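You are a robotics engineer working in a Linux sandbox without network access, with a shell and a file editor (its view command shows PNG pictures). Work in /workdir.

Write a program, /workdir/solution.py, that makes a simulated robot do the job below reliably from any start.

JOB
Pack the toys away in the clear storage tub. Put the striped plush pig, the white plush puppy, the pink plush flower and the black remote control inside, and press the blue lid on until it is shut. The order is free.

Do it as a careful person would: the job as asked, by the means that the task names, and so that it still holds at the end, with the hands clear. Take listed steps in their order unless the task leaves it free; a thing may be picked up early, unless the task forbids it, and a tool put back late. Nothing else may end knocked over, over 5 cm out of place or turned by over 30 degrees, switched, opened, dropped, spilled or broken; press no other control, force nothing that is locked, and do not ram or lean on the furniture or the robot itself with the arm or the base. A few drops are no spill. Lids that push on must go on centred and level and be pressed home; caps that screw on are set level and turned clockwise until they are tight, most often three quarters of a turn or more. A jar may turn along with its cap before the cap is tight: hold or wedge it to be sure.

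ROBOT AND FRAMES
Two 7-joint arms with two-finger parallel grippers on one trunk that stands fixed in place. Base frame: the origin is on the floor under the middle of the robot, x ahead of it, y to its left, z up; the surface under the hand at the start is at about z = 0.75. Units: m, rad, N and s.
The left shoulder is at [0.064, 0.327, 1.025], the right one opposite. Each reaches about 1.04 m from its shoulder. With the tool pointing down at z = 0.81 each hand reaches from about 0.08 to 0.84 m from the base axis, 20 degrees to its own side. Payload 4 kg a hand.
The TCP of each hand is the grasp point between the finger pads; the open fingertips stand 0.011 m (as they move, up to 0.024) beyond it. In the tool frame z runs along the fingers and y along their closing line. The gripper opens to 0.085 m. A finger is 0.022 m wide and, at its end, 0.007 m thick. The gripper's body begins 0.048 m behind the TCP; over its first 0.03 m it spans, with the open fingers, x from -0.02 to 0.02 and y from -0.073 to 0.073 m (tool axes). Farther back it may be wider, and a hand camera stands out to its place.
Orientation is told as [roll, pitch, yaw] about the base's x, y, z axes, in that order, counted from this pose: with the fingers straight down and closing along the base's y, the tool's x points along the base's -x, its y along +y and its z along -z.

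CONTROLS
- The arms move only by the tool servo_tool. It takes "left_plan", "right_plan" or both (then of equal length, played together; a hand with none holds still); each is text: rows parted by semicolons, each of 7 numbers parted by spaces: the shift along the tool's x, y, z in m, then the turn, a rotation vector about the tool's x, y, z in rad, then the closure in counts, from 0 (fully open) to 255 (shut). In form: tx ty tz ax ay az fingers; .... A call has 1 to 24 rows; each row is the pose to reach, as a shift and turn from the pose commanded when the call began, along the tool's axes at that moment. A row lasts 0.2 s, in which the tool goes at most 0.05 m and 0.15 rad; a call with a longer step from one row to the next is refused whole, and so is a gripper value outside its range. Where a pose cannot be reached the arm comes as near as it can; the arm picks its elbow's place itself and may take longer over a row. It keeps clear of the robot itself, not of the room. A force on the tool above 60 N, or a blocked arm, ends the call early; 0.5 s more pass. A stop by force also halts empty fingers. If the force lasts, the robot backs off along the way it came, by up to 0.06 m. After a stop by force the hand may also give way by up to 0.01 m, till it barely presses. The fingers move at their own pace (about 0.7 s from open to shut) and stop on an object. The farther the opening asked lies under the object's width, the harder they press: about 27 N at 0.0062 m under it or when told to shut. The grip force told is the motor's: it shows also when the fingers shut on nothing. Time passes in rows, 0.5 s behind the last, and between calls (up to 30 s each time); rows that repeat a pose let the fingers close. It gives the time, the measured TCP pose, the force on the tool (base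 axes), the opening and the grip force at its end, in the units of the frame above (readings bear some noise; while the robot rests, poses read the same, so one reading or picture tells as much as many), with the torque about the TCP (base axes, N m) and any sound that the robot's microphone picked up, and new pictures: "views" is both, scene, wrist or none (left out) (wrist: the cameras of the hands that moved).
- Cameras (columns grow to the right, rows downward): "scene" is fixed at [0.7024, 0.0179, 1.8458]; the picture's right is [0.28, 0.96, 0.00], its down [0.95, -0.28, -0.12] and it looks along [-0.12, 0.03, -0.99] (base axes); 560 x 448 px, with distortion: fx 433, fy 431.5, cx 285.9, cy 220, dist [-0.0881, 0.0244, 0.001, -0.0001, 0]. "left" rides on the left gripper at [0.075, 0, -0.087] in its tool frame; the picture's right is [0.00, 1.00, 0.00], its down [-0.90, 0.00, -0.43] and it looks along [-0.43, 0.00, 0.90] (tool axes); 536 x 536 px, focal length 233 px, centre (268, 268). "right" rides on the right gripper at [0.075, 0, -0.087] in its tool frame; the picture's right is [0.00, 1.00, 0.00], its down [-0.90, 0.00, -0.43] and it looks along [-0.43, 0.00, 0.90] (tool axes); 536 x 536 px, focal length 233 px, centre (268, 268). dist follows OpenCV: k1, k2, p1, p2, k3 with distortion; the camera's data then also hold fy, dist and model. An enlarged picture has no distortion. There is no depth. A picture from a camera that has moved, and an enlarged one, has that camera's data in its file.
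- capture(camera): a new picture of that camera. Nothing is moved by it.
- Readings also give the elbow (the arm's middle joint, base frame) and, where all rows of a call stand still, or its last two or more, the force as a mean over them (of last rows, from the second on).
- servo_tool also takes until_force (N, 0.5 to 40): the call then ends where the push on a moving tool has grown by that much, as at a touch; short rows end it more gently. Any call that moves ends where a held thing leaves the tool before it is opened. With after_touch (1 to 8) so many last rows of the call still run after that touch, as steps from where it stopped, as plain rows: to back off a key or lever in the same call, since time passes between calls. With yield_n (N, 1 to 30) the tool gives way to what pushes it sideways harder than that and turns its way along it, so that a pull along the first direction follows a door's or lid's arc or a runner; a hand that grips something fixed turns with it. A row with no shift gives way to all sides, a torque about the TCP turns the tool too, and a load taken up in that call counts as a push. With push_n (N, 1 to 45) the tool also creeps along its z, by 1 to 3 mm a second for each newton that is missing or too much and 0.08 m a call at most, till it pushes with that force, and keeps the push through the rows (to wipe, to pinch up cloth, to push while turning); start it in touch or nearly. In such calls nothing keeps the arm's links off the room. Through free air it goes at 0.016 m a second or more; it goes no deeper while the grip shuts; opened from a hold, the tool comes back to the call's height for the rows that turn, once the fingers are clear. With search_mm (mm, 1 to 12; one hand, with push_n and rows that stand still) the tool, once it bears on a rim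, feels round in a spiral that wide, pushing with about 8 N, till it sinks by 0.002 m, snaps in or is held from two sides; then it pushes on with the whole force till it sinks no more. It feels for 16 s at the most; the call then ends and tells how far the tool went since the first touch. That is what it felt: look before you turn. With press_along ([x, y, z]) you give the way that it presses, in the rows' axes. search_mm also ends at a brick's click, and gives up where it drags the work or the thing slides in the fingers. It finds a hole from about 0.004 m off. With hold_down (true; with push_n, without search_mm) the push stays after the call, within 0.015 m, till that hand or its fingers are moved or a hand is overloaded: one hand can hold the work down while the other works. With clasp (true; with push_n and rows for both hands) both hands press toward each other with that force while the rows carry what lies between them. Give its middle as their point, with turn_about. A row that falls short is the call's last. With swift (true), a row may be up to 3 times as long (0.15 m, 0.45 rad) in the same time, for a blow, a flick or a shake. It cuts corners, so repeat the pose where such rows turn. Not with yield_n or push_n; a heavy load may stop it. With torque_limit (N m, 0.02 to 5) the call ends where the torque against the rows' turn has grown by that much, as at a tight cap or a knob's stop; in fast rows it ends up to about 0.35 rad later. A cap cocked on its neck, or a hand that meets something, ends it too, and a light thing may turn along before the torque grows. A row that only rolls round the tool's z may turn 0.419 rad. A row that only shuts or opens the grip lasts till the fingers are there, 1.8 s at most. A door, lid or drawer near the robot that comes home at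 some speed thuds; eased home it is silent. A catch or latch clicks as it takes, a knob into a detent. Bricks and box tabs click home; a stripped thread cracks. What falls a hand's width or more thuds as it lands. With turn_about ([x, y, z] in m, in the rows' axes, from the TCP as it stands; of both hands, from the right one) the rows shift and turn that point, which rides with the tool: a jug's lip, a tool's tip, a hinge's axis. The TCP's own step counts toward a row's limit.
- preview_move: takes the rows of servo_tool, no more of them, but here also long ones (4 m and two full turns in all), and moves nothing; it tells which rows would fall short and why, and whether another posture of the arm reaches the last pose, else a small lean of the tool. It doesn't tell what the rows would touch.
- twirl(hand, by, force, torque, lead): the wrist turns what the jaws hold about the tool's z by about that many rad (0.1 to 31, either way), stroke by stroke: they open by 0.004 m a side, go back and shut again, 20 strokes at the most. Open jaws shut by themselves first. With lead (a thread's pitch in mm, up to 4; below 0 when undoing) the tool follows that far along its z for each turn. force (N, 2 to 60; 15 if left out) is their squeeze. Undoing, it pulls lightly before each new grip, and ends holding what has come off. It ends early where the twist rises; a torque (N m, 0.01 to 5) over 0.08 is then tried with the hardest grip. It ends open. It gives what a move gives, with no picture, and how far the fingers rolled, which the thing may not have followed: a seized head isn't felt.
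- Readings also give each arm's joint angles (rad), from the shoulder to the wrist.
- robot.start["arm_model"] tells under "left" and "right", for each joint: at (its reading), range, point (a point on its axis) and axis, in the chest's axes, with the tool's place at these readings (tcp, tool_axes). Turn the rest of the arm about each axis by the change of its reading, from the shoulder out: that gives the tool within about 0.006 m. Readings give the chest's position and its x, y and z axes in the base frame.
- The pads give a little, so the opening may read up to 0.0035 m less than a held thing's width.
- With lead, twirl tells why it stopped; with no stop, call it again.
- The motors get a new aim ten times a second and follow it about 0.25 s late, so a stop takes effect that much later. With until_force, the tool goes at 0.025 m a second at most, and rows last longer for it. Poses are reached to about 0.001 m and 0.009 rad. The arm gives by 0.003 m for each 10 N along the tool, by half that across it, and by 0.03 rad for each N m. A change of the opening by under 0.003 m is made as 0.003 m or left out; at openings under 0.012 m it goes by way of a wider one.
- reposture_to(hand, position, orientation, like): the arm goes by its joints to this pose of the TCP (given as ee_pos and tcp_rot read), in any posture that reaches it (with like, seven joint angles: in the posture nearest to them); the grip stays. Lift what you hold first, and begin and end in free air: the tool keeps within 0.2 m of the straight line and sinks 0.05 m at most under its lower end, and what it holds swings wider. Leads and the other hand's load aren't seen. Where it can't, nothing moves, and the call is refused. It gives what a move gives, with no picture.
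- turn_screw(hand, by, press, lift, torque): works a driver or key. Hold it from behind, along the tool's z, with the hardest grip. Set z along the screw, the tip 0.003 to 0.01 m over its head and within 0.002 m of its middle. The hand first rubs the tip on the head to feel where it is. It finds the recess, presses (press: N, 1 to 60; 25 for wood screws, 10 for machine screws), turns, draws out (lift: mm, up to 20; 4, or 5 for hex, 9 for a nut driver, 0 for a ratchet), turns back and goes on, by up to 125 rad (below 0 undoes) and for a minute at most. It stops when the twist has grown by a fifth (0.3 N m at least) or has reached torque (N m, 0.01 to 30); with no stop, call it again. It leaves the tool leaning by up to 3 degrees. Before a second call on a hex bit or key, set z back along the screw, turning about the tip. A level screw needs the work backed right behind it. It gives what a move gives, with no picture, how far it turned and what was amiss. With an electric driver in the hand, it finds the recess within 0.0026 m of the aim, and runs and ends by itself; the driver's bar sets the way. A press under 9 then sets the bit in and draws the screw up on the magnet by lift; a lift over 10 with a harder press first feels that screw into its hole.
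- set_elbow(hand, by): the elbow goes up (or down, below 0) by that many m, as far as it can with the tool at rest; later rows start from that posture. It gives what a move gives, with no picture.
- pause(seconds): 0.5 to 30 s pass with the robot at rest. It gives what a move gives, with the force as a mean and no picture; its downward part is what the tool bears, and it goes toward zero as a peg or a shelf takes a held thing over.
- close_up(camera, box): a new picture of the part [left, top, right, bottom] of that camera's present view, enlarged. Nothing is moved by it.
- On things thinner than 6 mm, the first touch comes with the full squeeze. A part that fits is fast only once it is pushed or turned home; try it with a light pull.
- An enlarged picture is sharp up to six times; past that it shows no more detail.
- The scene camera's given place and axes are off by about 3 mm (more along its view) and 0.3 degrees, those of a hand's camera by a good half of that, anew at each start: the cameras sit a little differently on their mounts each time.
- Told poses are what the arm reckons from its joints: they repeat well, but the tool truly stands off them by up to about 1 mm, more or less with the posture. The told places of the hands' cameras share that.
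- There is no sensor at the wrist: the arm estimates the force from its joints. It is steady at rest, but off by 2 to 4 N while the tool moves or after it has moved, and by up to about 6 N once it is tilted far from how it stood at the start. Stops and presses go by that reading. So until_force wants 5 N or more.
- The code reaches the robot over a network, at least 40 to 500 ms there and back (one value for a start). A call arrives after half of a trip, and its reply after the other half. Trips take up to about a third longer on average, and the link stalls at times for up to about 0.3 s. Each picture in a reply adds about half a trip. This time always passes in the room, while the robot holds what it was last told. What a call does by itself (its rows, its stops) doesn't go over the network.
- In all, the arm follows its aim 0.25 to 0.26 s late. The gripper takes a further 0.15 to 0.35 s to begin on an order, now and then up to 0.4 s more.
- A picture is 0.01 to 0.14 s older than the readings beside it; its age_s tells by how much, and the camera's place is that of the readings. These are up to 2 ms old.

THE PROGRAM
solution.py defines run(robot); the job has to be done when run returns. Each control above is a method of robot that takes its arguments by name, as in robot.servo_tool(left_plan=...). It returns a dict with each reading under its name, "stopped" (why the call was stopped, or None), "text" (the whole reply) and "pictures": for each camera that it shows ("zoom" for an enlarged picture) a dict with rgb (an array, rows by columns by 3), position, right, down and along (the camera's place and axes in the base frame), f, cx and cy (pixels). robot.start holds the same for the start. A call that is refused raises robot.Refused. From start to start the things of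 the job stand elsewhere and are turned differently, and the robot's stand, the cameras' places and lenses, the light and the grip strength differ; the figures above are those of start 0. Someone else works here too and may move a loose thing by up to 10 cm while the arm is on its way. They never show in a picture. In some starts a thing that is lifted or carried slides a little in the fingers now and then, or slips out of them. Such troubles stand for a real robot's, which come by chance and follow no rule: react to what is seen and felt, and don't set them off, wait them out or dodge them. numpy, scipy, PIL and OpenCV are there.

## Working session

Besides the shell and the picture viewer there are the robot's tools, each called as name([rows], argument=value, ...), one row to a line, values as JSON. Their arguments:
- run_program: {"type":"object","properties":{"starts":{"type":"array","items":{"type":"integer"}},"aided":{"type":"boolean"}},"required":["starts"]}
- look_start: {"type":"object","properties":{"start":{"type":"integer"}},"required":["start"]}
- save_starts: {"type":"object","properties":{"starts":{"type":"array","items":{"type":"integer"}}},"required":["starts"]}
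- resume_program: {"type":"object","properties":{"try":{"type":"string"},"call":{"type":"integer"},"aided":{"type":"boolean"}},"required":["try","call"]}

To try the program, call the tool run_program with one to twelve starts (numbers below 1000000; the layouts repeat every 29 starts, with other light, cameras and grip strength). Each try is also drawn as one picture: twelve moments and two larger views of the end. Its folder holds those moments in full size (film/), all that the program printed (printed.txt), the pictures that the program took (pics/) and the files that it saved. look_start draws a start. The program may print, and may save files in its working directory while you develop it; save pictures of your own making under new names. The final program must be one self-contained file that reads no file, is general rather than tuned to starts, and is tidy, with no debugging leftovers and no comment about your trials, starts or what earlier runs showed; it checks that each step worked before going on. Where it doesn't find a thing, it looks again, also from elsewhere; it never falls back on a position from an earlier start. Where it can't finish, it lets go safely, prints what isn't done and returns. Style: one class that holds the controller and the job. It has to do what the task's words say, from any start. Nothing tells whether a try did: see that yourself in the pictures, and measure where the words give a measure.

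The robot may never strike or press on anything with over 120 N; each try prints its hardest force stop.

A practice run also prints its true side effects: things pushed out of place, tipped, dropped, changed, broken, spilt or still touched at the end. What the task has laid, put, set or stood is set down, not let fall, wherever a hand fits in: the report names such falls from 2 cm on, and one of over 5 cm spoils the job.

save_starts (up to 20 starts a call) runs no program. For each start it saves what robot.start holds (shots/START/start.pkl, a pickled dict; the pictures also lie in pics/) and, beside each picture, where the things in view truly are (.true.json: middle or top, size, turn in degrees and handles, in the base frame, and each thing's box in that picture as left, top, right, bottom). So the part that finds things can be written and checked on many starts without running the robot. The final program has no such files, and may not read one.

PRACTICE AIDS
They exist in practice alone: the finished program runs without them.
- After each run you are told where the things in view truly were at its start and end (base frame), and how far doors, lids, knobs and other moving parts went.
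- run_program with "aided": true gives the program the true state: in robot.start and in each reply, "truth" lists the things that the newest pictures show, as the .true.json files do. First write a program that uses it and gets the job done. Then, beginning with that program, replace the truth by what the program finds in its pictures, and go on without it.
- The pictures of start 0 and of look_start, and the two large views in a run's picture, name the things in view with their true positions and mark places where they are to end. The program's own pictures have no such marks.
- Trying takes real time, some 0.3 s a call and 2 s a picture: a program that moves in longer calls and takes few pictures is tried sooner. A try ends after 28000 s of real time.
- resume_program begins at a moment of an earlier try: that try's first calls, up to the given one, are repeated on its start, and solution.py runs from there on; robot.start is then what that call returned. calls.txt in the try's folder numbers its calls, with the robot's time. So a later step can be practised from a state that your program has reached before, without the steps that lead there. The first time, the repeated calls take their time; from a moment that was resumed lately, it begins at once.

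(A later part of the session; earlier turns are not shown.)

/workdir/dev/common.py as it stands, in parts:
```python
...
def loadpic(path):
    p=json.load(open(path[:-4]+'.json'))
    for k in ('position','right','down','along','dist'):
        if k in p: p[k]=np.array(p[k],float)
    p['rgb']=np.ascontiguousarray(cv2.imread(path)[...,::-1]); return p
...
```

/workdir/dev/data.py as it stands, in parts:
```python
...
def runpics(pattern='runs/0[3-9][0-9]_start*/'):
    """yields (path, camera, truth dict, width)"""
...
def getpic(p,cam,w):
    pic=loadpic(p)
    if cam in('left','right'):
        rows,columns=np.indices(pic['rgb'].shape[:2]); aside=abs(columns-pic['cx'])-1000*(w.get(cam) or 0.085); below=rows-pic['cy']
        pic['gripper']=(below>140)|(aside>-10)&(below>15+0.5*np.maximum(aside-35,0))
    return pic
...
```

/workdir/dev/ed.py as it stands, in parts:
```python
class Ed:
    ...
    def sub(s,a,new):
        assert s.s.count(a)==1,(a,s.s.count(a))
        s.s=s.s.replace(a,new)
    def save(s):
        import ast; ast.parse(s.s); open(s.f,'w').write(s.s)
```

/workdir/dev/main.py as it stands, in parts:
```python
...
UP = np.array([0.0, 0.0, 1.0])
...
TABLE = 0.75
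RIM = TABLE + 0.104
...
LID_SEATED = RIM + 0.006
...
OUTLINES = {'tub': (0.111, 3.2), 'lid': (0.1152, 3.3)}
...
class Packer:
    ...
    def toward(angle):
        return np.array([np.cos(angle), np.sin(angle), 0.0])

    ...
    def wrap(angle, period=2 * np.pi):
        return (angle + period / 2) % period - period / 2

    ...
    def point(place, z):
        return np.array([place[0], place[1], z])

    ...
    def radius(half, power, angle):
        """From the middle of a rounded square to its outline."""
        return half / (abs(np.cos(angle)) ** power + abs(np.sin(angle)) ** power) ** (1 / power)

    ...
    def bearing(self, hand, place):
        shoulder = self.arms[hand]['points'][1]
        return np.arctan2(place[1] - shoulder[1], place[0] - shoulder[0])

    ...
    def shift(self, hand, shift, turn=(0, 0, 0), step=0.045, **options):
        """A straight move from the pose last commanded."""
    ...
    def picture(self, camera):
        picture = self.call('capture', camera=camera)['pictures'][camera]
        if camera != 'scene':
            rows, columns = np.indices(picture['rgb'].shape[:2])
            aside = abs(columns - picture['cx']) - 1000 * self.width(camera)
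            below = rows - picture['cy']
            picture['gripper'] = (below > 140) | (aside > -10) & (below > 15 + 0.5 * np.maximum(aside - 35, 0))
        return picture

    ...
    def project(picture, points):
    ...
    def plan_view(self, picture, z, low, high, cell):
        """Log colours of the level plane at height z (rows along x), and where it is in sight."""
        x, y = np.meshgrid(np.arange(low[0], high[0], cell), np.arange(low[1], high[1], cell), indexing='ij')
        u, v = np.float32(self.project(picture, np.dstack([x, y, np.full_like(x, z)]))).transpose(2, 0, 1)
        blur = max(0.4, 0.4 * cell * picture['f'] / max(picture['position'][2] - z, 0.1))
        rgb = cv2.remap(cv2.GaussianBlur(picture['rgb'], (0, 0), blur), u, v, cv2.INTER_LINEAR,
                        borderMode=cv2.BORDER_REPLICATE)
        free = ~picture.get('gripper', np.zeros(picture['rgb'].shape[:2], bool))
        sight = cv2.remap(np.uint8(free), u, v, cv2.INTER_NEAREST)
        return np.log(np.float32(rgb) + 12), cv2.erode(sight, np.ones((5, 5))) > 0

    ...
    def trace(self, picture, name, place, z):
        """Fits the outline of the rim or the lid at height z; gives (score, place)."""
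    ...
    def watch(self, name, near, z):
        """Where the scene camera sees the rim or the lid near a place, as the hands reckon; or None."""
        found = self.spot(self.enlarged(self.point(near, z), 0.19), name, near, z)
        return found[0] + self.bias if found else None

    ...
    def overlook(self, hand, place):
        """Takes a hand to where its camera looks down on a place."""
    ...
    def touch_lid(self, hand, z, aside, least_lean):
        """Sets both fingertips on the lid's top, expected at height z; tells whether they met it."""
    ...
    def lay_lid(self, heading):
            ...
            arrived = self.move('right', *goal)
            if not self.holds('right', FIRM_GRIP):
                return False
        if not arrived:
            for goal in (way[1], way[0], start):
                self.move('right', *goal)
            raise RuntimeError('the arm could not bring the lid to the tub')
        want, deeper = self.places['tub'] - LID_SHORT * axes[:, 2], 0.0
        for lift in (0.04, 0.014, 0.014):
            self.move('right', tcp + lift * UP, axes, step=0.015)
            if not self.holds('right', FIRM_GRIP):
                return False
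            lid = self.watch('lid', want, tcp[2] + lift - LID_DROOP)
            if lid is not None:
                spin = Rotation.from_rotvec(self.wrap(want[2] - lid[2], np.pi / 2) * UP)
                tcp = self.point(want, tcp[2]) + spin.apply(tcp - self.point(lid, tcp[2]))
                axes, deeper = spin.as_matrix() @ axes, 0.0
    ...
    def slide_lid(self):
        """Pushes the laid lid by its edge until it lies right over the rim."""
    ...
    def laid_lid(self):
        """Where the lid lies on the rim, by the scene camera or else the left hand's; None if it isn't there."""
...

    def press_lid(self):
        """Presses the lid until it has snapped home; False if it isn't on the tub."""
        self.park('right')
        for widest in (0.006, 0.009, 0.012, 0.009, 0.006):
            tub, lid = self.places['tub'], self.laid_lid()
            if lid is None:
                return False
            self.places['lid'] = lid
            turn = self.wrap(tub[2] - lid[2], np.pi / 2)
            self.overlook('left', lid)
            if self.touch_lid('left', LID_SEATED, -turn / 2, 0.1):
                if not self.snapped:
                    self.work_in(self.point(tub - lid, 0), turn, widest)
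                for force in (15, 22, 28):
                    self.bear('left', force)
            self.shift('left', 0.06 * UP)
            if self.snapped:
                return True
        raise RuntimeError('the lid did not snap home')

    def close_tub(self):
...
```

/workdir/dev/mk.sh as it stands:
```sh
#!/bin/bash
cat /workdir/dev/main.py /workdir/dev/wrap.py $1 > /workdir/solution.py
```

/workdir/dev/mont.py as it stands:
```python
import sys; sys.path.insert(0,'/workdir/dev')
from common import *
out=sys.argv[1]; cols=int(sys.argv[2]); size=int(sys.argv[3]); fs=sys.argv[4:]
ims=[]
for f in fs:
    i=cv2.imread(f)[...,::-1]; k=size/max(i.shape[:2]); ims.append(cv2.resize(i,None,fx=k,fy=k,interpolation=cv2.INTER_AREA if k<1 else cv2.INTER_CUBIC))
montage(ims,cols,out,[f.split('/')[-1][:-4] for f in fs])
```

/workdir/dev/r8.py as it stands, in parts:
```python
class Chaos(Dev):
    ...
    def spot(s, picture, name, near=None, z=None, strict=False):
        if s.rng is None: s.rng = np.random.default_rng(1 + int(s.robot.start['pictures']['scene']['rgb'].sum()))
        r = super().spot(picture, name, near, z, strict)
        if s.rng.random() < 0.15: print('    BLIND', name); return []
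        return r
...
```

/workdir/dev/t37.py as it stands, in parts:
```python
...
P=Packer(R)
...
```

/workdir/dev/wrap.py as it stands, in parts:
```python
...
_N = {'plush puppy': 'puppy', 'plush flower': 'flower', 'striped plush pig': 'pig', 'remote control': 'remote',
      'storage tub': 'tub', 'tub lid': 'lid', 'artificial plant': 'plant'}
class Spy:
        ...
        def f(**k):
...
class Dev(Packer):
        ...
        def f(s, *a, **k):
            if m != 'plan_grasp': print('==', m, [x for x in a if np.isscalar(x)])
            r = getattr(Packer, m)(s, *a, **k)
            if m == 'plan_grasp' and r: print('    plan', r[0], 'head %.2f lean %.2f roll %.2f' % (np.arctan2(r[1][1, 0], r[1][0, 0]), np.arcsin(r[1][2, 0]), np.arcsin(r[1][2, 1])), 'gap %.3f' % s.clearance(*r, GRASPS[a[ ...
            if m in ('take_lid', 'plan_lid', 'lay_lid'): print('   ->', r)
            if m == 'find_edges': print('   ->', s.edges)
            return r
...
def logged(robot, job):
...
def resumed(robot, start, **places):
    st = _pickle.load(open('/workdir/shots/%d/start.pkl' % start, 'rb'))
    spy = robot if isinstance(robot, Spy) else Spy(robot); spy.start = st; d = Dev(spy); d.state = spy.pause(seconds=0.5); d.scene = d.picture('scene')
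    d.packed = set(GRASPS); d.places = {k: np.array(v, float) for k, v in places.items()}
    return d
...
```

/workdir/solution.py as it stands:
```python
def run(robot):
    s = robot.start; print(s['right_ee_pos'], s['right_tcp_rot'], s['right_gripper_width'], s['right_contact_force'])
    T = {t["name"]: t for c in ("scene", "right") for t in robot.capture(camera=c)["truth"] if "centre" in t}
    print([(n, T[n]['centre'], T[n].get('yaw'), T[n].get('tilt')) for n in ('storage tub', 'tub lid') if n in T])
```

View /tmp/m.png

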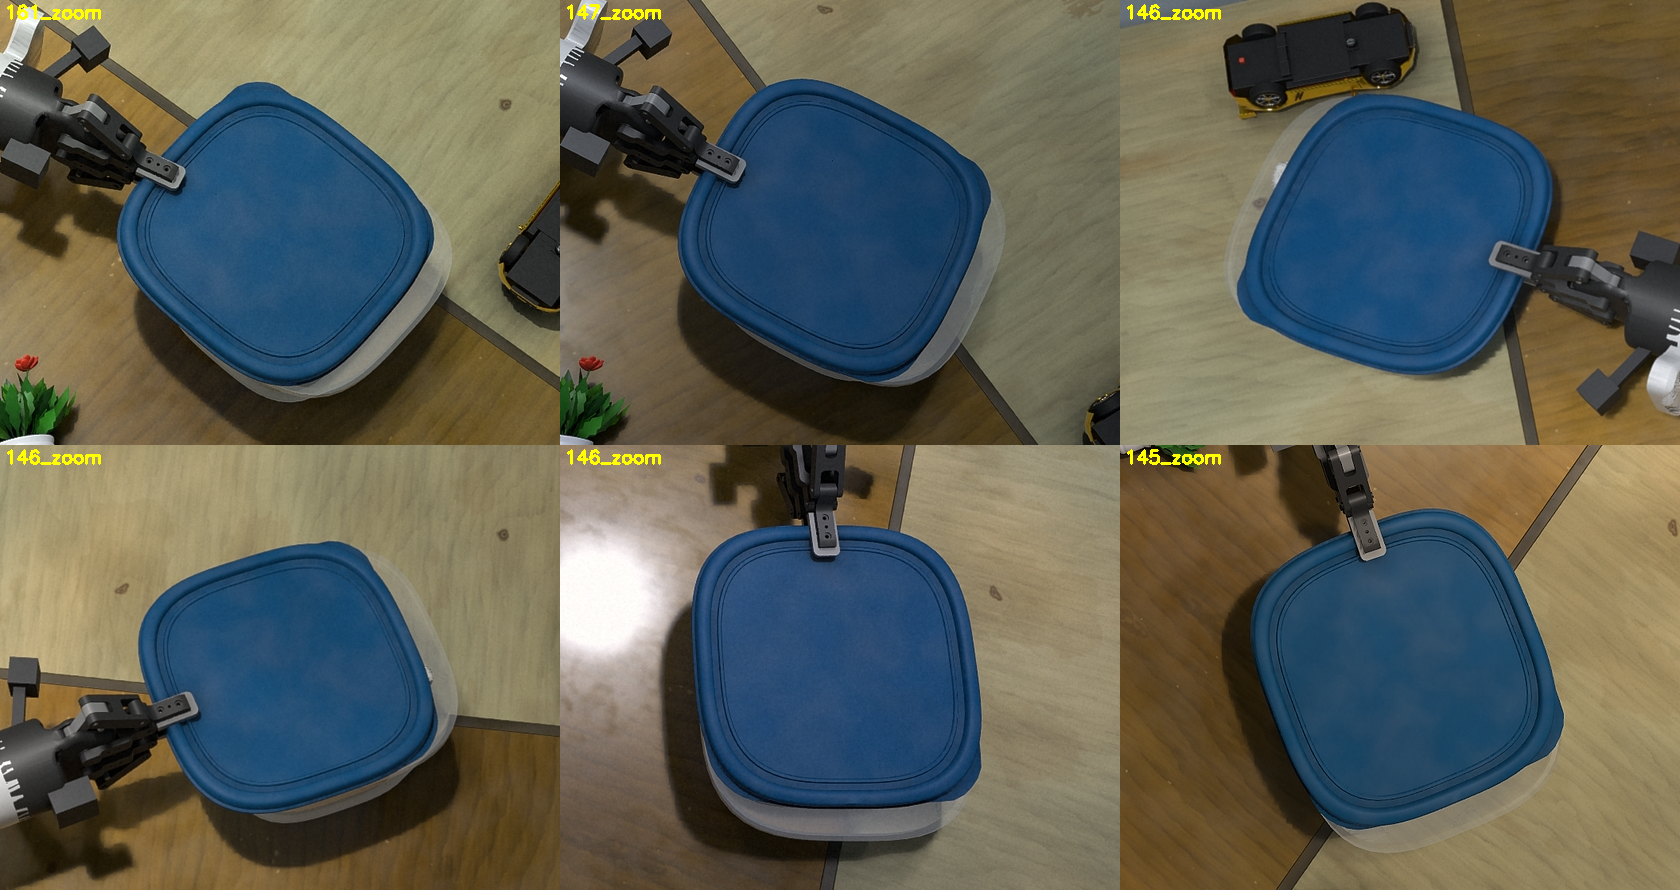

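```bash
cd /workdir && cat dev/ed.py && cat > dev/e1.py <<'EOF'
from ed import Ed
e=Ed()
e.sub("picture['gripper'] = (below","picture['hidden'] = (below")
e.sub("picture.get('gripper', np","picture.get('hidden', np")
e.sub("for lift in (0.04, 0.014, 0.014):","for lift in (0.04, 0.02, 0.02):")
e.sub('''    def press_lid(self):
''','''    def uncover_rim(self):
        """Slides a lid that won't seat aside and measures the tub anew by the part of the rim that then shows."""
        tub = self.places['tub']
        if self.touch_lid('left', LID_SEATED, 0, 0.1):
            self.shift('left', -0.002 * UP)
            self.shift('left', ASIDE(self, tub), step=0.003)
        self.overlook('left', tub)
        picture = self.picture('left')
        red, _, blue = cv2.split(cv2.GaussianBlur(picture['rgb'], (0, 0), 1) + 12.0)
        picture['hidden'] |= ndimage.binary_dilation(blue > 1.5 * red, iterations=3)
        score, rim = max((self.trace(picture, 'tub', tub + [x, y, 0], RIM)
                          for x, y in product((-0.01, 0, 0.01), repeat=2)), key=lambda item: item[0])
        if score > 0.3 and norm(rim[:2] - tub[:2]) < 0.03:
            self.places['tub'] = rim

    def press_lid(self):
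''')
e.sub('''            if self.snapped:
                return True
        raise RuntimeError('the lid did not snap home')''','''            if self.snapped:
                return True
            self.uncover_rim()
        raise RuntimeError('the lid did not snap home')''')
e.save()
EOF
cd dev && python3 e1.py && cd .. && sed -i "s/pic\['gripper'\]/pic['hidden']/" dev/data.py && cat > dev/r10.py <<'EOF'
def truth(spy):
    T = {}
    for c in ('scene', 'right', 'left'):
        for t in spy.r.capture(camera=c)['truth']:
            if t['name'] in _N and 'centre' in t: T[_N[t['name']]] = t
        if 'lid' in T and 'tub' in T: break
    return T
def brief(T):
    if 'lid' not in T or 'tub' not in T: return str(list(T))
    t, l = T['tub'], T['lid']
    return 'tub %s %.0f off %s %.0f t%s' % (np.int32(np.round(1e3 * np.array(t['centre'][:2]))), t['yaw'], np.int32(np.round(1e3 * np.subtract(l['centre'], t['centre'])[:2])), (l['yaw'] - t['yaw'] + 45) % 90 - 45, l['tilt'])
def ASIDE(s, tub):
    b = s.bearing('left', tub); return 0.03 * s.toward(b + s.wrap(tub[2] - b, np.pi / 2) + DIR)
DIR = np.pi
def run(robot):
    out = []
    def job(spy):
        global DIR
        d = resumed(spy, 26, tub=(0.5828, 0.3712, 1.3089)); d.bias = np.array([-0.0027, 0.00064, 0]); d.opening = {'left': 0.085, 'right': 0.0}
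        out.append('start ' + brief(truth(spy)))
        for DIR in np.radians([180, 0, 135, 45, 90]):
            d.places['lid'] = d.laid_lid(); d.overlook('left', d.places['lid'])
            d.uncover_rim(); T = truth(spy); out.append('aside %d: ' % np.degrees(DIR) + brief(T) + ' | err %s' % np.round(1e3 * (d.places['tub'][:2] - T['tub']['centre'][:2])))
            tub, lid = d.places['tub'], d.laid_lid(); d.places['lid'] = lid; turn = d.wrap(tub[2] - lid[2], np.pi / 2); d.overlook('left', lid)
            d.touch_lid('left', LID_SEATED, -turn / 2, 0.1); d.shift('left', -0.002 * UP); w = d.point(tub - lid, 0)
            d.shift('left', w * (1 - 0.009 / norm(w)), turn * UP, step=0.003); d.shift('left', 0.06 * UP); out.append('   back to 9 mm: ' + brief(truth(spy)))
    logged(robot, job); print('\n'.join(out))
EOF
dev/mk.sh /workdir/dev/r10.py
```

```text
class Ed:
    def __init__(s,f='/workdir/dev/main.py'): s.f=f; s.s=open(f).read()
    def rep(s,a,b,new):
        assert s.s.count(a)==1,(a,s.s.count(a))
        i=s.s.index(a); j=s.s.index(b,i); s.s=s.s[:i]+new+s.s[j:]
    def sub(s,a,new):
        assert s.s.count(a)==1,(a,s.s.count(a))
        s.s=s.s.replace(a,new)
    def save(s):
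        import ast; ast.parse(s.s); open(s.f,'w').write(s.s)
```

resume_program(try="077_start26", call=128, aided=true)

```text
start 26: the program ran to its end; ended at 329 s after 41 calls; force stops 0; side effects: none; picture: runs/086_start26/film.png
truly, at the start (base frame, m): remote control middle [0.366, 0.233, 0.761], turned 80.0 degrees; storage tub top [0.583, 0.371, 0.753], turned 75.0 degrees; striped plush pig middle [0.4, -0.104, 0.776]; storage tub middle [0.583, 0.371, 0.802], turned 75.0 degrees; plush puppy middle [0.74, 0.081, 0.768]; plush flower middle [0.592, -0.049, 0.768]; drive stick middle [0.37, 0.277, 0.787], turned to -0.0 degrees (shut 0.0, open 25.0); artificial plant middle [0.583, 0.084, 0.781], turned -129.0 degrees
truly, at the end (base frame, m): tub lid middle [0.58, 0.372, 0.854], turned -106.0 degrees; artificial plant middle [0.583, 0.084, 0.781], turned -129.0 degrees
truly, parts that move: drive stick turns from 0 (shut) to 25 (open) degrees: -0 at the start, -0 to -0 on the way, -0 at the end; front wheels turns from 0 (shut) to 360 (open) degrees: 6 at the start, 6 to 6 on the way, 6 at the end; rear wheels turns from 0 (shut) to 360 (open) degrees: 0 at the start, 0 to 0 on the way, 0 at the end
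picks 0 surveys 0 stowlooks 0 drags 0 pushes 0 presses 0 takes 0 stick 0 refused 0 lost 0 short 0 | KeyError: 'tub' CRASH 
start ['remote', 'pig', 'tub', 'puppy', 'flower']
aside 180: tub [577 377] 75 off [-15  -2] 1 t2 | err [ 6. -6.]
   back to 9 mm: tub [577 377] 75 off [-5 -5] 0 t2
```

```bash
cd /workdir && grep -v -e cand -e '~'  runs/086_start26/log.txt | cut -c1-170 | head -70; ls runs/086_start26/pics/*left.png
```

```text
[1] pause {'seconds': 0.5} 
[2] capture {'camera': 'scene'} 
[3] close_up {'camera': 'scene', 'box': [310, 66, 442, 197]} 
    trace lid 0.64 [0.5849 0.3709 1.2965] 
    trace lid 0.64 [0.5849 0.3709 1.2966] 
    trace lid 0.61 [0.5849 0.3711 1.2991] 
    watch lid [0.5822 0.3715 1.2966]  tub [0.5828 0.3712 1.3089]
[4] 272s repos l [0.4254, 0.3602, 0.9906] w 0.0 F [-1.0, 1.7, -1.5] [-0.2 -0.1 -0.1 2.2 -0.0 0.5 0.1] e1.45 
[5] 274s servo l [0.5798, 0.3726, 0.912] w 0.0853 F [0.9, 1.7, 0.0]  
[6] 276s servo l [0.5816, 0.3715, 0.8864] w 0.0853 F [-0.7, -0.2, -1.2]  
[7] 278s servo l [0.5819, 0.3713, 0.8751] w 0.0853 F [1.2, 0.6, 0.4]  ['stopped in row 8 (left hand): TOUCH']
[8] 279s servo l [0.5818, 0.3714, 0.875] w 0.0853 F [1.2, 1.0, 2.4]  
[9] 282s servo l [0.5534, 0.3791, 0.8742] w 0.0855 F [0.4, 0.5, 2.1]  
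[10] 284s servo l [0.5529, 0.3782, 0.9674] w 0.0853 F [0.3, 0.2, 1.1]  
[11] 286s repos l [0.4255, 0.3604, 0.9894] w 0.0853 F [-0.5, 1.8, -0.4] [-0.1 -0.1 -0.0 2.2 -0.0 0.5 0.1] e1.44 
[12] capture {'camera': 'left'} 
[13] 290s repos l [0.1996, 0.7, 1.0994] w 0.0853 F [0.0, 1.2, 0.4] [-1.2 0.2 0.0 1.5 -0.0 1.5 0.0] e1.44 
[14] close_up {'camera': 'scene', 'box': [310, 66, 442, 197]} 
    trace lid 0.63 [0.5644 0.3764 1.334 ] err mm [2.4 1.4] 0.4 deg z 0.858 tilt 2
    trace lid 0.60 [0.5643 0.3766 1.3386] err mm [2.3 1.6] 0.7 deg z 0.858 tilt 2
    watch lid [0.5617 0.3771 1.334 ] err mm [-0.3  2.1] 0.4 deg z 0.858 tilt 2 tub [0.5828 0.3712 1.3089]
[15] 294s repos l [0.4049, 0.3639, 0.9892] w 0.0853 F [-2.6, 1.9, -0.5] [-0.1 -0.1 -0.0 2.3 -0.0 0.5 0.1] e1.44 
[16] 296s servo l [0.5603, 0.3769, 0.9131] w 0.0853 F [0.3, -0.4, -0.7]  
[17] 298s servo l [0.561, 0.3765, 0.8868] w 0.0853 F [-1.4, 0.3, -1.5]  
[18] 300s servo l [0.5612, 0.3769, 0.8747] w 0.0853 F [-1.2, 1.9, 0.9]  ['stopped in row 7 (left hand): TOUCH']
[19] 301s servo l [0.5613, 0.377, 0.8747] w 0.0853 F [-1.6, 2.1, 3.5]  
[20] 302s servo l [0.5734, 0.3739, 0.8742] w 0.0853 F [-1.1, 2.2, 3.8]  
[21] 304s servo l [0.5726, 0.375, 0.9318] w 0.0853 F [1.1, 1.1, -0.1]  
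[22] 306s servo l [0.5733, 0.3738, 0.9704] w 0.0853 F [0.2, 0.1, -0.3]  
[23] 310s repos l [0.2, 0.6999, 1.0997] w 0.0853 F [0.1, 0.0, 1.7] [-1.2 0.2 0.0 1.5 -0.0 1.5 0.0] e1.44 
[24] close_up {'camera': 'scene', 'box': [310, 66, 442, 197]} 
    trace lid 0.65 [0.5751 0.3733 1.313 ] err mm [3.1 1.3] 0.2 deg z 0.857 tilt 2
    trace lid 0.65 [0.5751 0.3733 1.3129] err mm [3.1 1.3] 0.2 deg z 0.857 tilt 2
    trace lid 0.61 [0.5751 0.3734 1.3165] err mm [3.1 1.4] 0.4 deg z 0.857 tilt 2
    watch lid [0.5724 0.3739 1.313 ] err mm [0.4 1.9] 0.2 deg z 0.857 tilt 2 tub [0.5828 0.3712 1.3089]
[25] 314s repos l [0.4153, 0.3615, 0.9898] w 0.0853 F [-0.3, 0.5, -0.6] [-0.2 -0.1 -0.1 2.2 -0.0 0.5 0.1] e1.44 
[26] 316s servo l [0.5716, 0.3737, 0.9141] w 0.0853 F [-1.1, 1.4, 0.4]  
[27] 318s servo l [0.5711, 0.3744, 0.8856] w 0.0853 F [0.5, 1.0, -1.3]  
[28] 320s servo l [0.5718, 0.3741, 0.8745] w 0.0853 F [0.0, 0.3, 0.7]  ['stopped in row 7 (left hand): TOUCH']
[29] 321s servo l [0.5718, 0.3741, 0.8744] w 0.0853 F [-0.8, -0.1, 2.5]  
[30] 324s servo l [0.5999, 0.3661, 0.8722] w 0.0853 F [0.4, 2.4, -0.4]  
[31] 325s servo l [0.6004, 0.3659, 0.9702] w 0.0853 F [0.1, 0.0, 0.4]  
[32] 328s repos l [0.4253, 0.3604, 0.9907] w 0.0853 F [-0.8, 1.1, -0.3] [-0.1 -0.1 -0.0 2.2 -0.0 0.5 0.1] e1.45 
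[33] capture {'camera': 'left'} 
Traceback (most recent call last):
  File "solution.py", line 1090, in logged
    try: job(spy)
  File "solution.py", line 1133, in job
    d.uncover_rim(); T = truth(spy); out.append('aside %d: ' % np.degrees(DIR) + brief(T) + ' | err %s' % np.round(1e3 * (d.places['tub'][:2] - T['tub']['centre'][:2])))
KeyError: 'tub'
CRASH
runs/086_start26/pics/163_left.png
runs/086_start26/pics/174_left.png
runs/086_start26/pics/199_left.png
runs/086_start26/pics/202_left.png
```

```bash
cd /workdir && cat > dev/e1.py <<'EOF'
from ed import Ed
e=Ed()
e.sub("ASIDE(self, tub), step=0.003)","0.04 * self.toward(self.bearing('left', tub)), step=0.003)")
e.save()
EOF
cd dev && python3 e1.py && cd .. && echo 0 > dev/counter && cat > dev/r11.py <<'EOF'
def truth(spy):
    T = {}
    for c in ('scene', 'left', 'right'):
        for t in spy.r.capture(camera=c)['truth']:
            if t['name'] in _N and 'centre' in t: T[_N[t['name']]] = t
        if 'lid' in T and 'tub' in T: break
    return T
def brief(T):
    if 'lid' not in T or 'tub' not in T: return str({n: T[n]['centre'] for n in ('lid', 'tub') if n in T})
    t, l = T['tub'], T['lid']
    return 'tub %s off %s %.0f t%s' % (np.int32(np.round(1e3 * (np.array(t['centre'][:2]) - T0[:2]))), np.int32(np.round(1e3 * np.subtract(l['centre'], t['centre'])[:2])), (l['yaw'] - t['yaw'] + 45) % 90 - 45, l['tilt'])
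def run(robot):
    out = []
    n = int(open('/workdir/dev/counter').read()); open('/workdir/dev/counter', 'w').write(str(n + 1))
    def job(spy):
        global T0
        d = resumed(spy, 26); d.opening = {'left': 0.0, 'right': 0.0}
        T = truth(spy); T0 = np.array([*T['tub']['centre'][:2], np.radians(T['tub']['yaw'])]); d.places['tub'] = T0
        if 'lid' in T: d.bias = d.point(np.array(T['lid']['centre']) - d.watch('lid', T0, RIM + 0.003), 0)
        a = 2.4 * n; e = (0.008, 0.011, 0.014)[n % 3]; d.places['tub'] = T0 + [e * np.cos(a), e * np.sin(a), 0.04 * np.sin(5 * a)]
        out.append('#%d inject %s' % (n, np.round((d.places['tub'] - T0) * [1e3, 1e3, 57.3])))
        for m in ('slide_lid', 'work_in', 'uncover_rim'):
            def wrapped(*a, m=m, f=getattr(d, m)):
                r = f(*a); T = truth(spy)
                out.append(m[:5] + ' ' + brief(T) + (' err %s' % np.round(1e3 * (d.places['tub'][:2] - T['tub']['centre'][:2])) if m[0] == 'u' and 'tub' in T else '')); return r
            setattr(d, m, wrapped)
        d.slide_lid()
        try: out.append('-> %s' % d.press_lid())
        except RuntimeError as e: out.append(str(e))
    logged(robot, job); print(' | '.join(out))
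EOF
dev/mk.sh /workdir/dev/r11.py; for s in 20 21 23 25 27 104; do sed -n '118p;124p' runs/077_start$s/calls.txt | tr '\n' ' '; echo; done
```

```text
118 245.7 s close_up 124 254.2 s close_up 
118 233.4 s close_up 124 242.6 s close_up 
118 241.0 s close_up 124 249.9 s close_up 
118 259.7 s close_up 124 269.3 s close_up 
118 262.3 s close_up 124 271.5 s close_up 
118 248.7 s close_up 124 257.4 s close_up 
```

resume_program(try="077_start26", call=122, aided=true)

```text
start 26: the program ran to its end; ended at 284 s after 20 calls; force stops 0; side effects: none; picture: runs/087_start26/film.png
truly, at the start (base frame, m): remote control middle [0.366, 0.233, 0.761], turned 80.0 degrees; storage tub top [0.583, 0.371, 0.753], turned 75.0 degrees; striped plush pig middle [0.4, -0.104, 0.776]; storage tub middle [0.583, 0.371, 0.802], turned 75.0 degrees; plush puppy middle [0.74, 0.081, 0.768]; plush flower middle [0.592, -0.049, 0.768]; drive stick middle [0.37, 0.277, 0.787], turned to -0.0 degrees (shut 0.0, open 25.0); artificial plant middle [0.583, 0.084, 0.781], turned -129.0 degrees
truly, at the end (base frame, m): remote control middle [0.566, 0.329, 0.764], turned 160.0 degrees; storage tub middle [0.58, 0.376, 0.802], turned 74.0 degrees; plush puppy middle [0.604, 0.388, 0.81]; plush flower middle [0.586, 0.398, 0.77]; tub lid middle [0.583, 0.378, 0.854], turned -104.0 degrees; front wheels middle [0.85, 0.496, 0.781], turned to 6.0 degrees (shut 0.0, open 360.0); artificial plant middle [0.583, 0.084, 0.781], turned -129.0 degrees; battery cover middle [0.85, 0.544, 0.794], turned -90.0 degrees; radio car middle [0.85, 0.548, 0.773], turned -90.0 degrees; rear wheels middle [0.85, 0.6, 0.788], turned to 0.0 degrees (shut 0.0, open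 360.0)
truly, parts that move: drive stick turns from 0 (shut) to 25 (open) degrees: -0 at the start, -0 to -0 on the way, 0 at the end; front wheels turns from 0 (shut) to 360 (open) degrees: 6 at the start, 6 to 6 on the way, 6 at the end; rear wheels turns from 0 (shut) to 360 (open) degrees: 0 at the start, 0 to 0 on the way, 0 at the end
picks 0 surveys 0 stowlooks 0 drags 0 pushes 0 presses 1 takes 0 stick 0 refused 0 lost 0 short 0 | 
#0 inject [8. 0. 0.] | slide tub [0 0] off [3 2] 2 t0 | -> True
```

resume_program(try="077_start26", call=122, aided=true)

```text
start 26: the program ran to its end; ended at 286 s after 20 calls; force stops 0; side effects: none; picture: runs/088_start26/film.png
truly, at the start (base frame, m): remote control middle [0.366, 0.233, 0.761], turned 80.0 degrees; storage tub top [0.583, 0.371, 0.753], turned 75.0 degrees; striped plush pig middle [0.4, -0.104, 0.776]; storage tub middle [0.583, 0.371, 0.802], turned 75.0 degrees; plush puppy middle [0.74, 0.081, 0.768]; plush flower middle [0.592, -0.049, 0.768]; drive stick middle [0.37, 0.277, 0.787], turned to -0.0 degrees (shut 0.0, open 25.0); artificial plant middle [0.583, 0.084, 0.781], turned -129.0 degrees
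truly, at the end (base frame, m): remote control middle [0.567, 0.329, 0.764], turned 160.0 degrees; storage tub middle [0.581, 0.377, 0.802], turned 74.0 degrees; plush puppy middle [0.605, 0.389, 0.81]; plush flower middle [0.587, 0.399, 0.77]; tub lid middle [0.583, 0.38, 0.854], turned -107.0 degrees; front wheels middle [0.85, 0.496, 0.781], turned to 6.0 degrees (shut 0.0, open 360.0); battery cover middle [0.85, 0.544, 0.794], turned -90.0 degrees; artificial plant middle [0.583, 0.084, 0.781], turned -129.0 degrees; radio car middle [0.85, 0.548, 0.773], turned -90.0 degrees; rear wheels middle [0.85, 0.6, 0.788], turned to 0.0 degrees (shut 0.0, open 360.0)
truly, parts that move: drive stick turns from 0 (shut) to 25 (open) degrees: -0 at the start, -0 to -0 on the way, 0 at the end; front wheels turns from 0 (shut) to 360 (open) degrees: 6 at the start, 6 to 6 on the way, 6 at the end; rear wheels turns from 0 (shut) to 360 (open) degrees: 0 at the start, 0 to 0 on the way, 0 at the end
picks 0 surveys 0 stowlooks 0 drags 0 pushes 0 presses 1 takes 0 stick 0 refused 0 lost 0 short 0 | 
#1 inject [-8.  7. -1.] | slide tub [0 1] off [2 3] -1 t0 | -> True
```

resume_program(try="077_start26", call=122, aided=true)

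```text
start 26: the program ran to its end; ended at 474 s after 125 calls; force stops 0; side effects: tub was pushed out of place; picture: runs/089_start26/film.png
truly, at the start (base frame, m): remote control middle [0.366, 0.233, 0.761], turned 80.0 degrees; storage tub top [0.583, 0.371, 0.753], turned 75.0 degrees; striped plush pig middle [0.4, -0.104, 0.776]; storage tub middle [0.583, 0.371, 0.802], turned 75.0 degrees; plush puppy middle [0.74, 0.081, 0.768]; plush flower middle [0.592, -0.049, 0.768]; drive stick middle [0.37, 0.277, 0.787], turned to -0.0 degrees (shut 0.0, open 25.0); artificial plant middle [0.583, 0.084, 0.781], turned -129.0 degrees
truly, at the end (base frame, m): remote control middle [0.626, 0.345, 0.764], turned 144.0 degrees; striped plush pig middle [0.681, 0.348, 0.793]; storage tub middle [0.651, 0.39, 0.802], turned 60.0 degrees; tub lid middle [0.62, 0.36, 0.858], turned -109.0 degrees; artificial plant middle [0.583, 0.084, 0.781], turned -129.0 degrees
truly, parts that move: drive stick turns from 0 (shut) to 25 (open) degrees: -0 at the start, -0.2 to -0 on the way, -0 at the end; front wheels turns from 0 (shut) to 360 (open) degrees: 6 at the start, 6 to 6 on the way, 6 at the end; rear wheels turns from 0 (shut) to 360 (open) degrees: 0 at the start, 0 to 0 on the way, 0 at the end
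picks 0 surveys 0 stowlooks 0 drags 0 pushes 0 presses 5 takes 0 stick 0 refused 0 lost 0 short 0 | 
#2 inject [  1. -14.  -2.] | slide tub [0 0] off [  0 -14] 1 t2 | work_ tub [6 3] off [ -5 -21] 1 t2 | uncov tub [30  5] off [ -5 -23] 1 t2 err [-29. -19.] | work_ tub [27  5] off [-22 -21] 3 t2 | uncov tub [45  7] off [-13 -20] 4 t2 err [-44. -21.] | work_ tub [53 16] off [-55 -32] 6 t3 | uncov tub [57 15] off [-22 -29] 6 t3 err [-56. -29.] | work_ tub [70 14] off [-70 -29] 9 t3 | uncov tub [70 14] off [-32 -28] 10 t3 err [-69. -28.] | work_ tub [70 14] off [-68 -30] 11 t3 | uncov tub [71 14] off [-31 -30] 11 t3 err [-70. -28.] | the lid did not snap home
```

```bash
cd /workdir && cat > dev/t40.py <<'EOF'
from t37 import *
np.set_printoptions(precision=3)
def crescent(pic,lid,g=3):
    pic=dict(pic); red,_,blue=cv2.split(cv2.GaussianBlur(pic['rgb'],(0,0),1)+12.0)
    pic['hidden']=pic['hidden']|ndimage.binary_dilation(blue>1.5*red,iterations=g)
    return sorted((P.trace(pic,'tub',lid+r*P.toward(a),RIM) for r in (0.012,0.022,0.032) for a in np.arange(12)*np.pi/6),key=lambda f:-f[0])
if __name__=='__main__':
  L=[]
  for d in ('086','087','088','089'):
    for p in sorted(glob.glob('runs/%s_start26/pics/*_left.png'%d)):
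        pic=getpic(p,'left',{})
        if abs(pic['position'][2]-1.1)>0.01 or pic['position'][1]>0.5: continue
        f=P.spot(pic,'lid',np.array([0.6,0.37,1.3]),RIM+0.002)
        if not f: continue
        c=crescent(pic,f[0]); o=[x for x in c if norm(x[1][:2]-c[0][1][:2])>0.005]
        print(p[5:],'lid',f[0],'tub %.2f'%c[0][0],c[0][1],'off',(1e3*(f[0]-c[0][1])[:2]).round(),'n',sum(norm(x[1][:2]-c[0][1][:2])<0.002 for x in c),'next %.2f'%o[0][0]); L.append(p)
  os.system('python3 dev/mont.py /tmp/m.png 4 450 '+' '.join(L))
EOF
python3 dev/t40.py
```

```text
086_start26/pics/174_left.png lid [0.571 0.377 1.317] tub 0.32 [0.557 0.379 1.395] off [14. -2.] n 1 next 0.13
086_start26/pics/199_left.png lid [0.58  0.372 1.305] tub 0.48 [0.576 0.373 1.046] off [ 3. -2.] n 1 next 0.13
086_start26/pics/202_left.png lid [0.58  0.372 1.308] tub 0.10 [0.574 0.369 1.323] off [6. 3.] n 6 next 0.10
089_start26/pics/185_left.png lid [0.603 0.358 1.2  ] tub 0.22 [0.603 0.354 1.197] off [0. 4.] n 1 next 0.10
089_start26/pics/210_left.png lid [0.609 0.364 1.167] tub 0.30 [0.617 0.367 1.849] off [-7. -2.] n 1 next 0.23
089_start26/pics/234_left.png lid [0.613 0.363 1.179] tub 0.33 [0.637 0.393 1.127] off [-24. -31.] n 2 next 0.30
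089_start26/pics/259_left.png lid [0.616 0.363 1.191] tub 0.45 [0.611 0.359 1.17 ] off [5. 4.] n 7 next 0.30
089_start26/pics/282_left.png lid [0.618 0.361 1.204] tub 0.30 [0.651 0.392 1.061] off [-33. -31.] n 1 next 0.15
```

View /tmp/m.png

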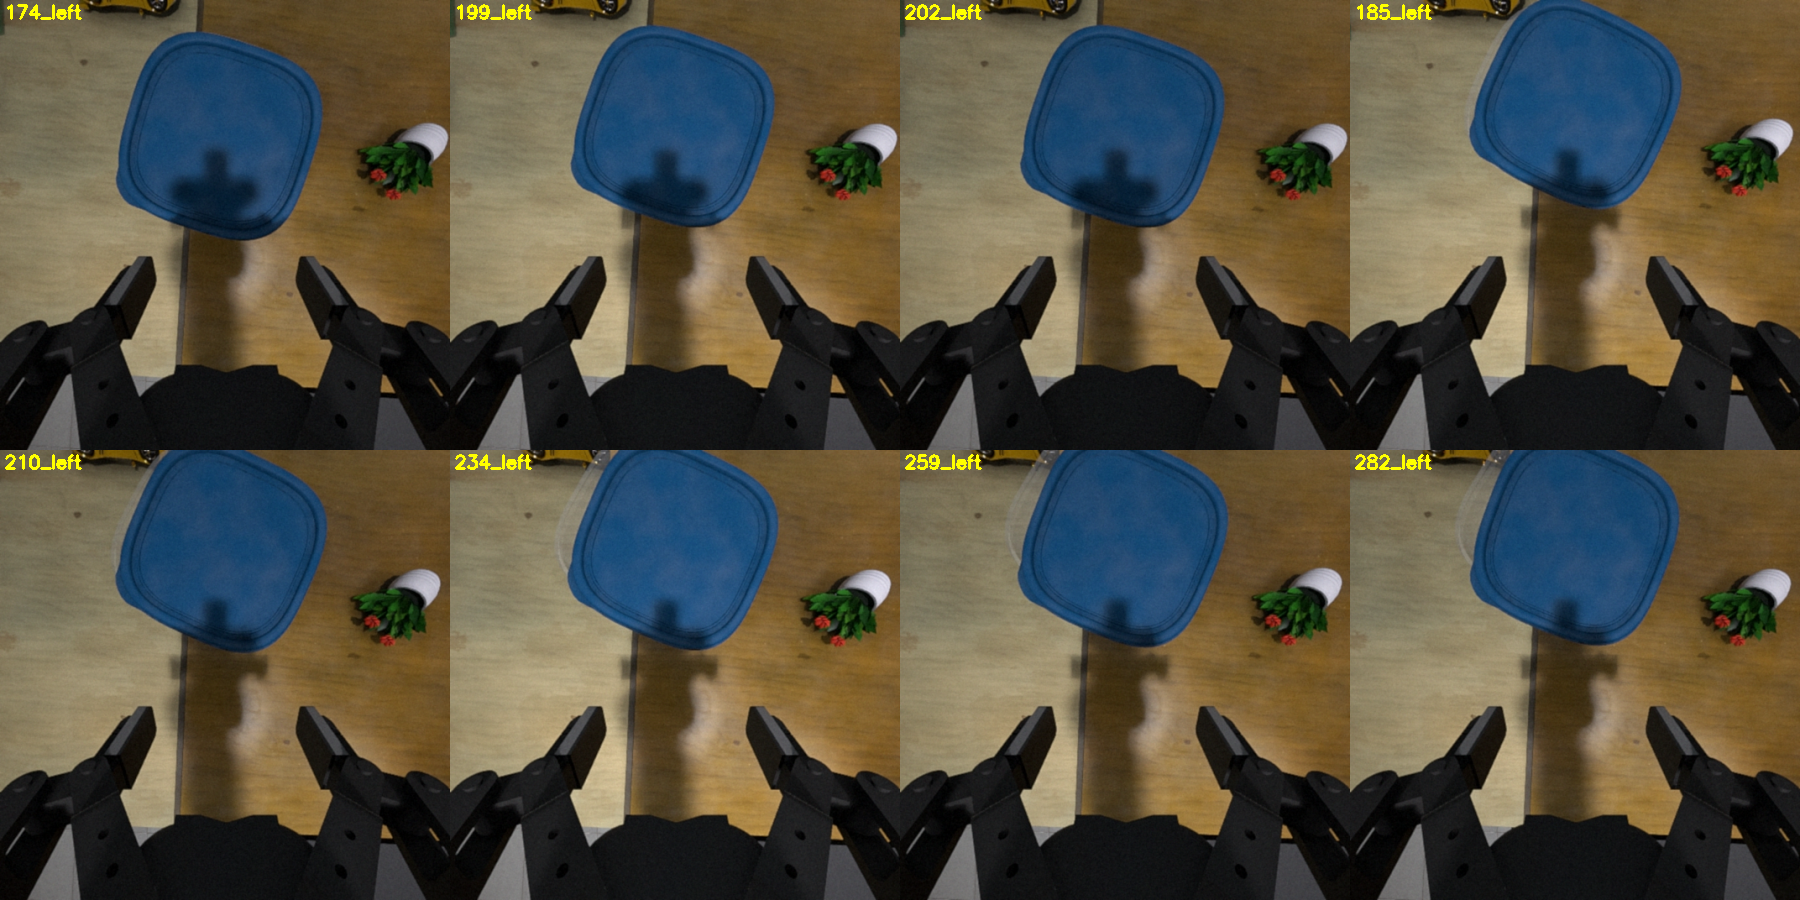

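```bash
cd /workdir && cat > dev/t41.py <<'EOF'
from t37 import *
np.set_printoptions(precision=2)
def lean(pic,place,z=RIM+0.003,free=True):
    around=np.linspace(0,2*np.pi,180,endpoint=False)
    line=P.radius(*OUTLINES['lid'],around)*np.exp(1j*around)
    logs=np.log(np.float32(pic['rgb'])+12); blue=logs[...,2]-logs[...,0]
    g=np.r_[place,0,0,z]
    def sample(im,g,scale):
        q=scale*line*np.exp(1j*g[2]); uv=P.project(pic,np.column_stack([g[0]+q.real,g[1]+q.imag,g[5]+g[3]*q.real+g[4]*q.imag]))
        return ndimage.map_coordinates(im,uv.T[::-1],order=1,mode='nearest')
    for sg in (3,1):
        im=np.tanh(cv2.GaussianBlur(blue,(0,0),sg)/0.6)
        f=lambda g:(sample(im,g,1+0.01*sg)-sample(im,g,1-0.01*sg)).mean()+(0 if free else 1e4*(g[5]-z)**2)
        g=optimize.minimize(f,g,method='Nelder-Mead',options={'initial_simplex':np.vstack([g,g+sg*np.diag([.001,.001,.01,.01,.01,.001])]),'xatol':2e-5,'fatol':1e-5,'maxfev':2000}).x
    return g,f(g)
if __name__=='__main__':
  T={'174':(-15,-2),'199':0,'202':0,'185':(-5,-23),'210':(-13,-20),'234':(-22,-29),'259':(-32,-28),'282':(-31,-30)}
  for d in ('086','089'):
    for p in sorted(glob.glob('runs/%s_start26/pics/*_left.png'%d)):
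        pic=getpic(p,'left',{})
        if abs(pic['position'][2]-1.1)>0.01 or pic['position'][1]>0.5: continue
        f=P.spot(pic,'lid',np.array([0.6,0.37,1.3]),RIM+0.002)
        print(p[5:],T.get(p[-12:-9]),*['tilt %s z %.4f s %.2f |'%(np.degrees(g[3:5]),g[5],s) for g,s in (lean(pic,f[0]),lean(pic,f[0],free=False))])
  for n in ('158','173','189','204','220'):
        pic=loadpic('runs/077_start26/pics/%s_zoom.png'%n); f=P.spot(pic,'lid',np.array([0.6,0.37,1.3]),RIM+0.002)
        g,s=lean(pic,f[0]); print(n,np.degrees(g[3:5]),g[5])
EOF
python3 dev/t41.py
```

```text
086_start26/pics/174_left.png (-15, -2) tilt [ 2.54 -0.4 ] z 0.8624 s -1.01 | tilt [5.59 0.25] z 0.8580 s -0.86 |
086_start26/pics/199_left.png 0 tilt [ 0.88 -0.99] z 0.8586 s -0.98 | tilt [ 1.34 -0.84] z 0.8579 s -0.96 |
086_start26/pics/202_left.png 0 tilt [ 0.87 -0.93] z 0.8587 s -0.98 | tilt [ 1.26 -0.81] z 0.8580 s -0.96 |
089_start26/pics/185_left.png (-5, -23) tilt [1.78 1.16] z 0.8622 s -0.89 | tilt [3.94 1.28] z 0.8579 s -0.77 |
089_start26/pics/210_left.png (-13, -20) tilt [2.51 0.77] z 0.8624 s -0.84 | tilt [4.6  1.18] z 0.8582 s -0.72 |
089_start26/pics/234_left.png (-22, -29) tilt [2.82 0.8 ] z 0.8623 s -0.82 | tilt [4.97 1.27] z 0.8582 s -0.70 |
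089_start26/pics/259_left.png (-32, -28) tilt [3.07 0.69] z 0.8626 s -0.80 | tilt [5.49 1.33] z 0.8582 s -0.67 |
089_start26/pics/282_left.png (-31, -30) tilt [3.06 0.61] z 0.8624 s -0.79 | tilt [5.23 1.38] z 0.8585 s -0.66 |
158 [-0.07  2.93] 0.8637597713493459
173 [0.88 2.91] 0.8640236598423672
189 [0.8  2.94] 0.8637863816643472
204 [0.69 3.07] 0.8638244787852443
220 [1.27 3.57] 0.8623149852202185
```

```bash
cd /workdir && cat > dev/t42.py <<'EOF'
from t37 import *
np.set_printoptions(precision=2)
def edge(pic,place,z):
    """radial edge distances of the lid in its own frame"""
    a=np.radians(np.arange(0,360,2)); r=np.arange(0.10,0.15,0.0002)
    logs=np.log(np.float32(pic['rgb'])+12); blue=cv2.GaussianBlur(logs[...,2]-logs[...,0],(0,0),0.7)
    q=r[None]*np.exp(1j*(a[:,None]+place[2]))
    uv=P.project(pic,np.dstack([place[0]+q.real,place[1]+q.imag,np.full(q.shape,z)]))
    v=ndimage.map_coordinates(blue,[uv[...,1],uv[...,0]],order=1)
    return a,r[(v>0.1).sum(1).clip(0,len(r)-1)]
if __name__=='__main__':
  out=[];seen=set()
  for p,cam,T,w in runpics():
    if cam!='right' or 'lid' not in T or T['lid'].get('tilt') or T['lid']['centre'][2]>0.76: continue
    pic=getpic(p,cam,w); t=T['lid']; c=np.r_[t['centre'][:2],np.radians(t['yaw'])]
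    if norm(pic['position'][:2]-c[:2])>0.15 or c[1]<-0.3 or p.split('/')[1] in seen: continue
    seen.add(p.split('/')[1]); a,r=edge(pic,c,TABLE+0.007); out.append(r)
  out=np.array(out); print(out.shape); m=np.median(out,0)
  print((1e3*(m-P.radius(*OUTLINES['lid'],a))).reshape(4,-1)[:,::2].round(1))
EOF
python3 dev/t42.py
```

```text
(65, 180)
[[-1.8 -1.9 -1.7 -1.8 -1.7 -1.5 -1.8 -1.9 -2.2 -2.1 -2.2 -2.  -1.6 -1.4 -1.  -0.7 -0.3 -0.   0.2  0.4  0.3  0.4  0.5]
 [ 0.4  0.3  0.3  0.4  0.3  0.3  0.6  0.5  0.6  1.9  3.2  4.   4.2  3.6  2.2  1.1  1.1  1.   1.2  1.   1.1  1.   0.9]
 [ 1.   1.1  1.3  1.2  1.1  0.9  0.6  0.7  2.2  5.5  7.6  7.6  7.6  6.4  3.   0.5  0.3  0.2  0.4  0.  -0.1 -0.  -0.1]
 [ 0.  -0.1 -0.3 -0.4 -0.3 -0.5 -0.6 -0.9 -1.4 -1.3 -1.6 -1.6 -2.  -2.2 -2.2 -2.3 -2.3 -2.  -1.8 -1.8 -1.9 -1.8 -1.7]]
```

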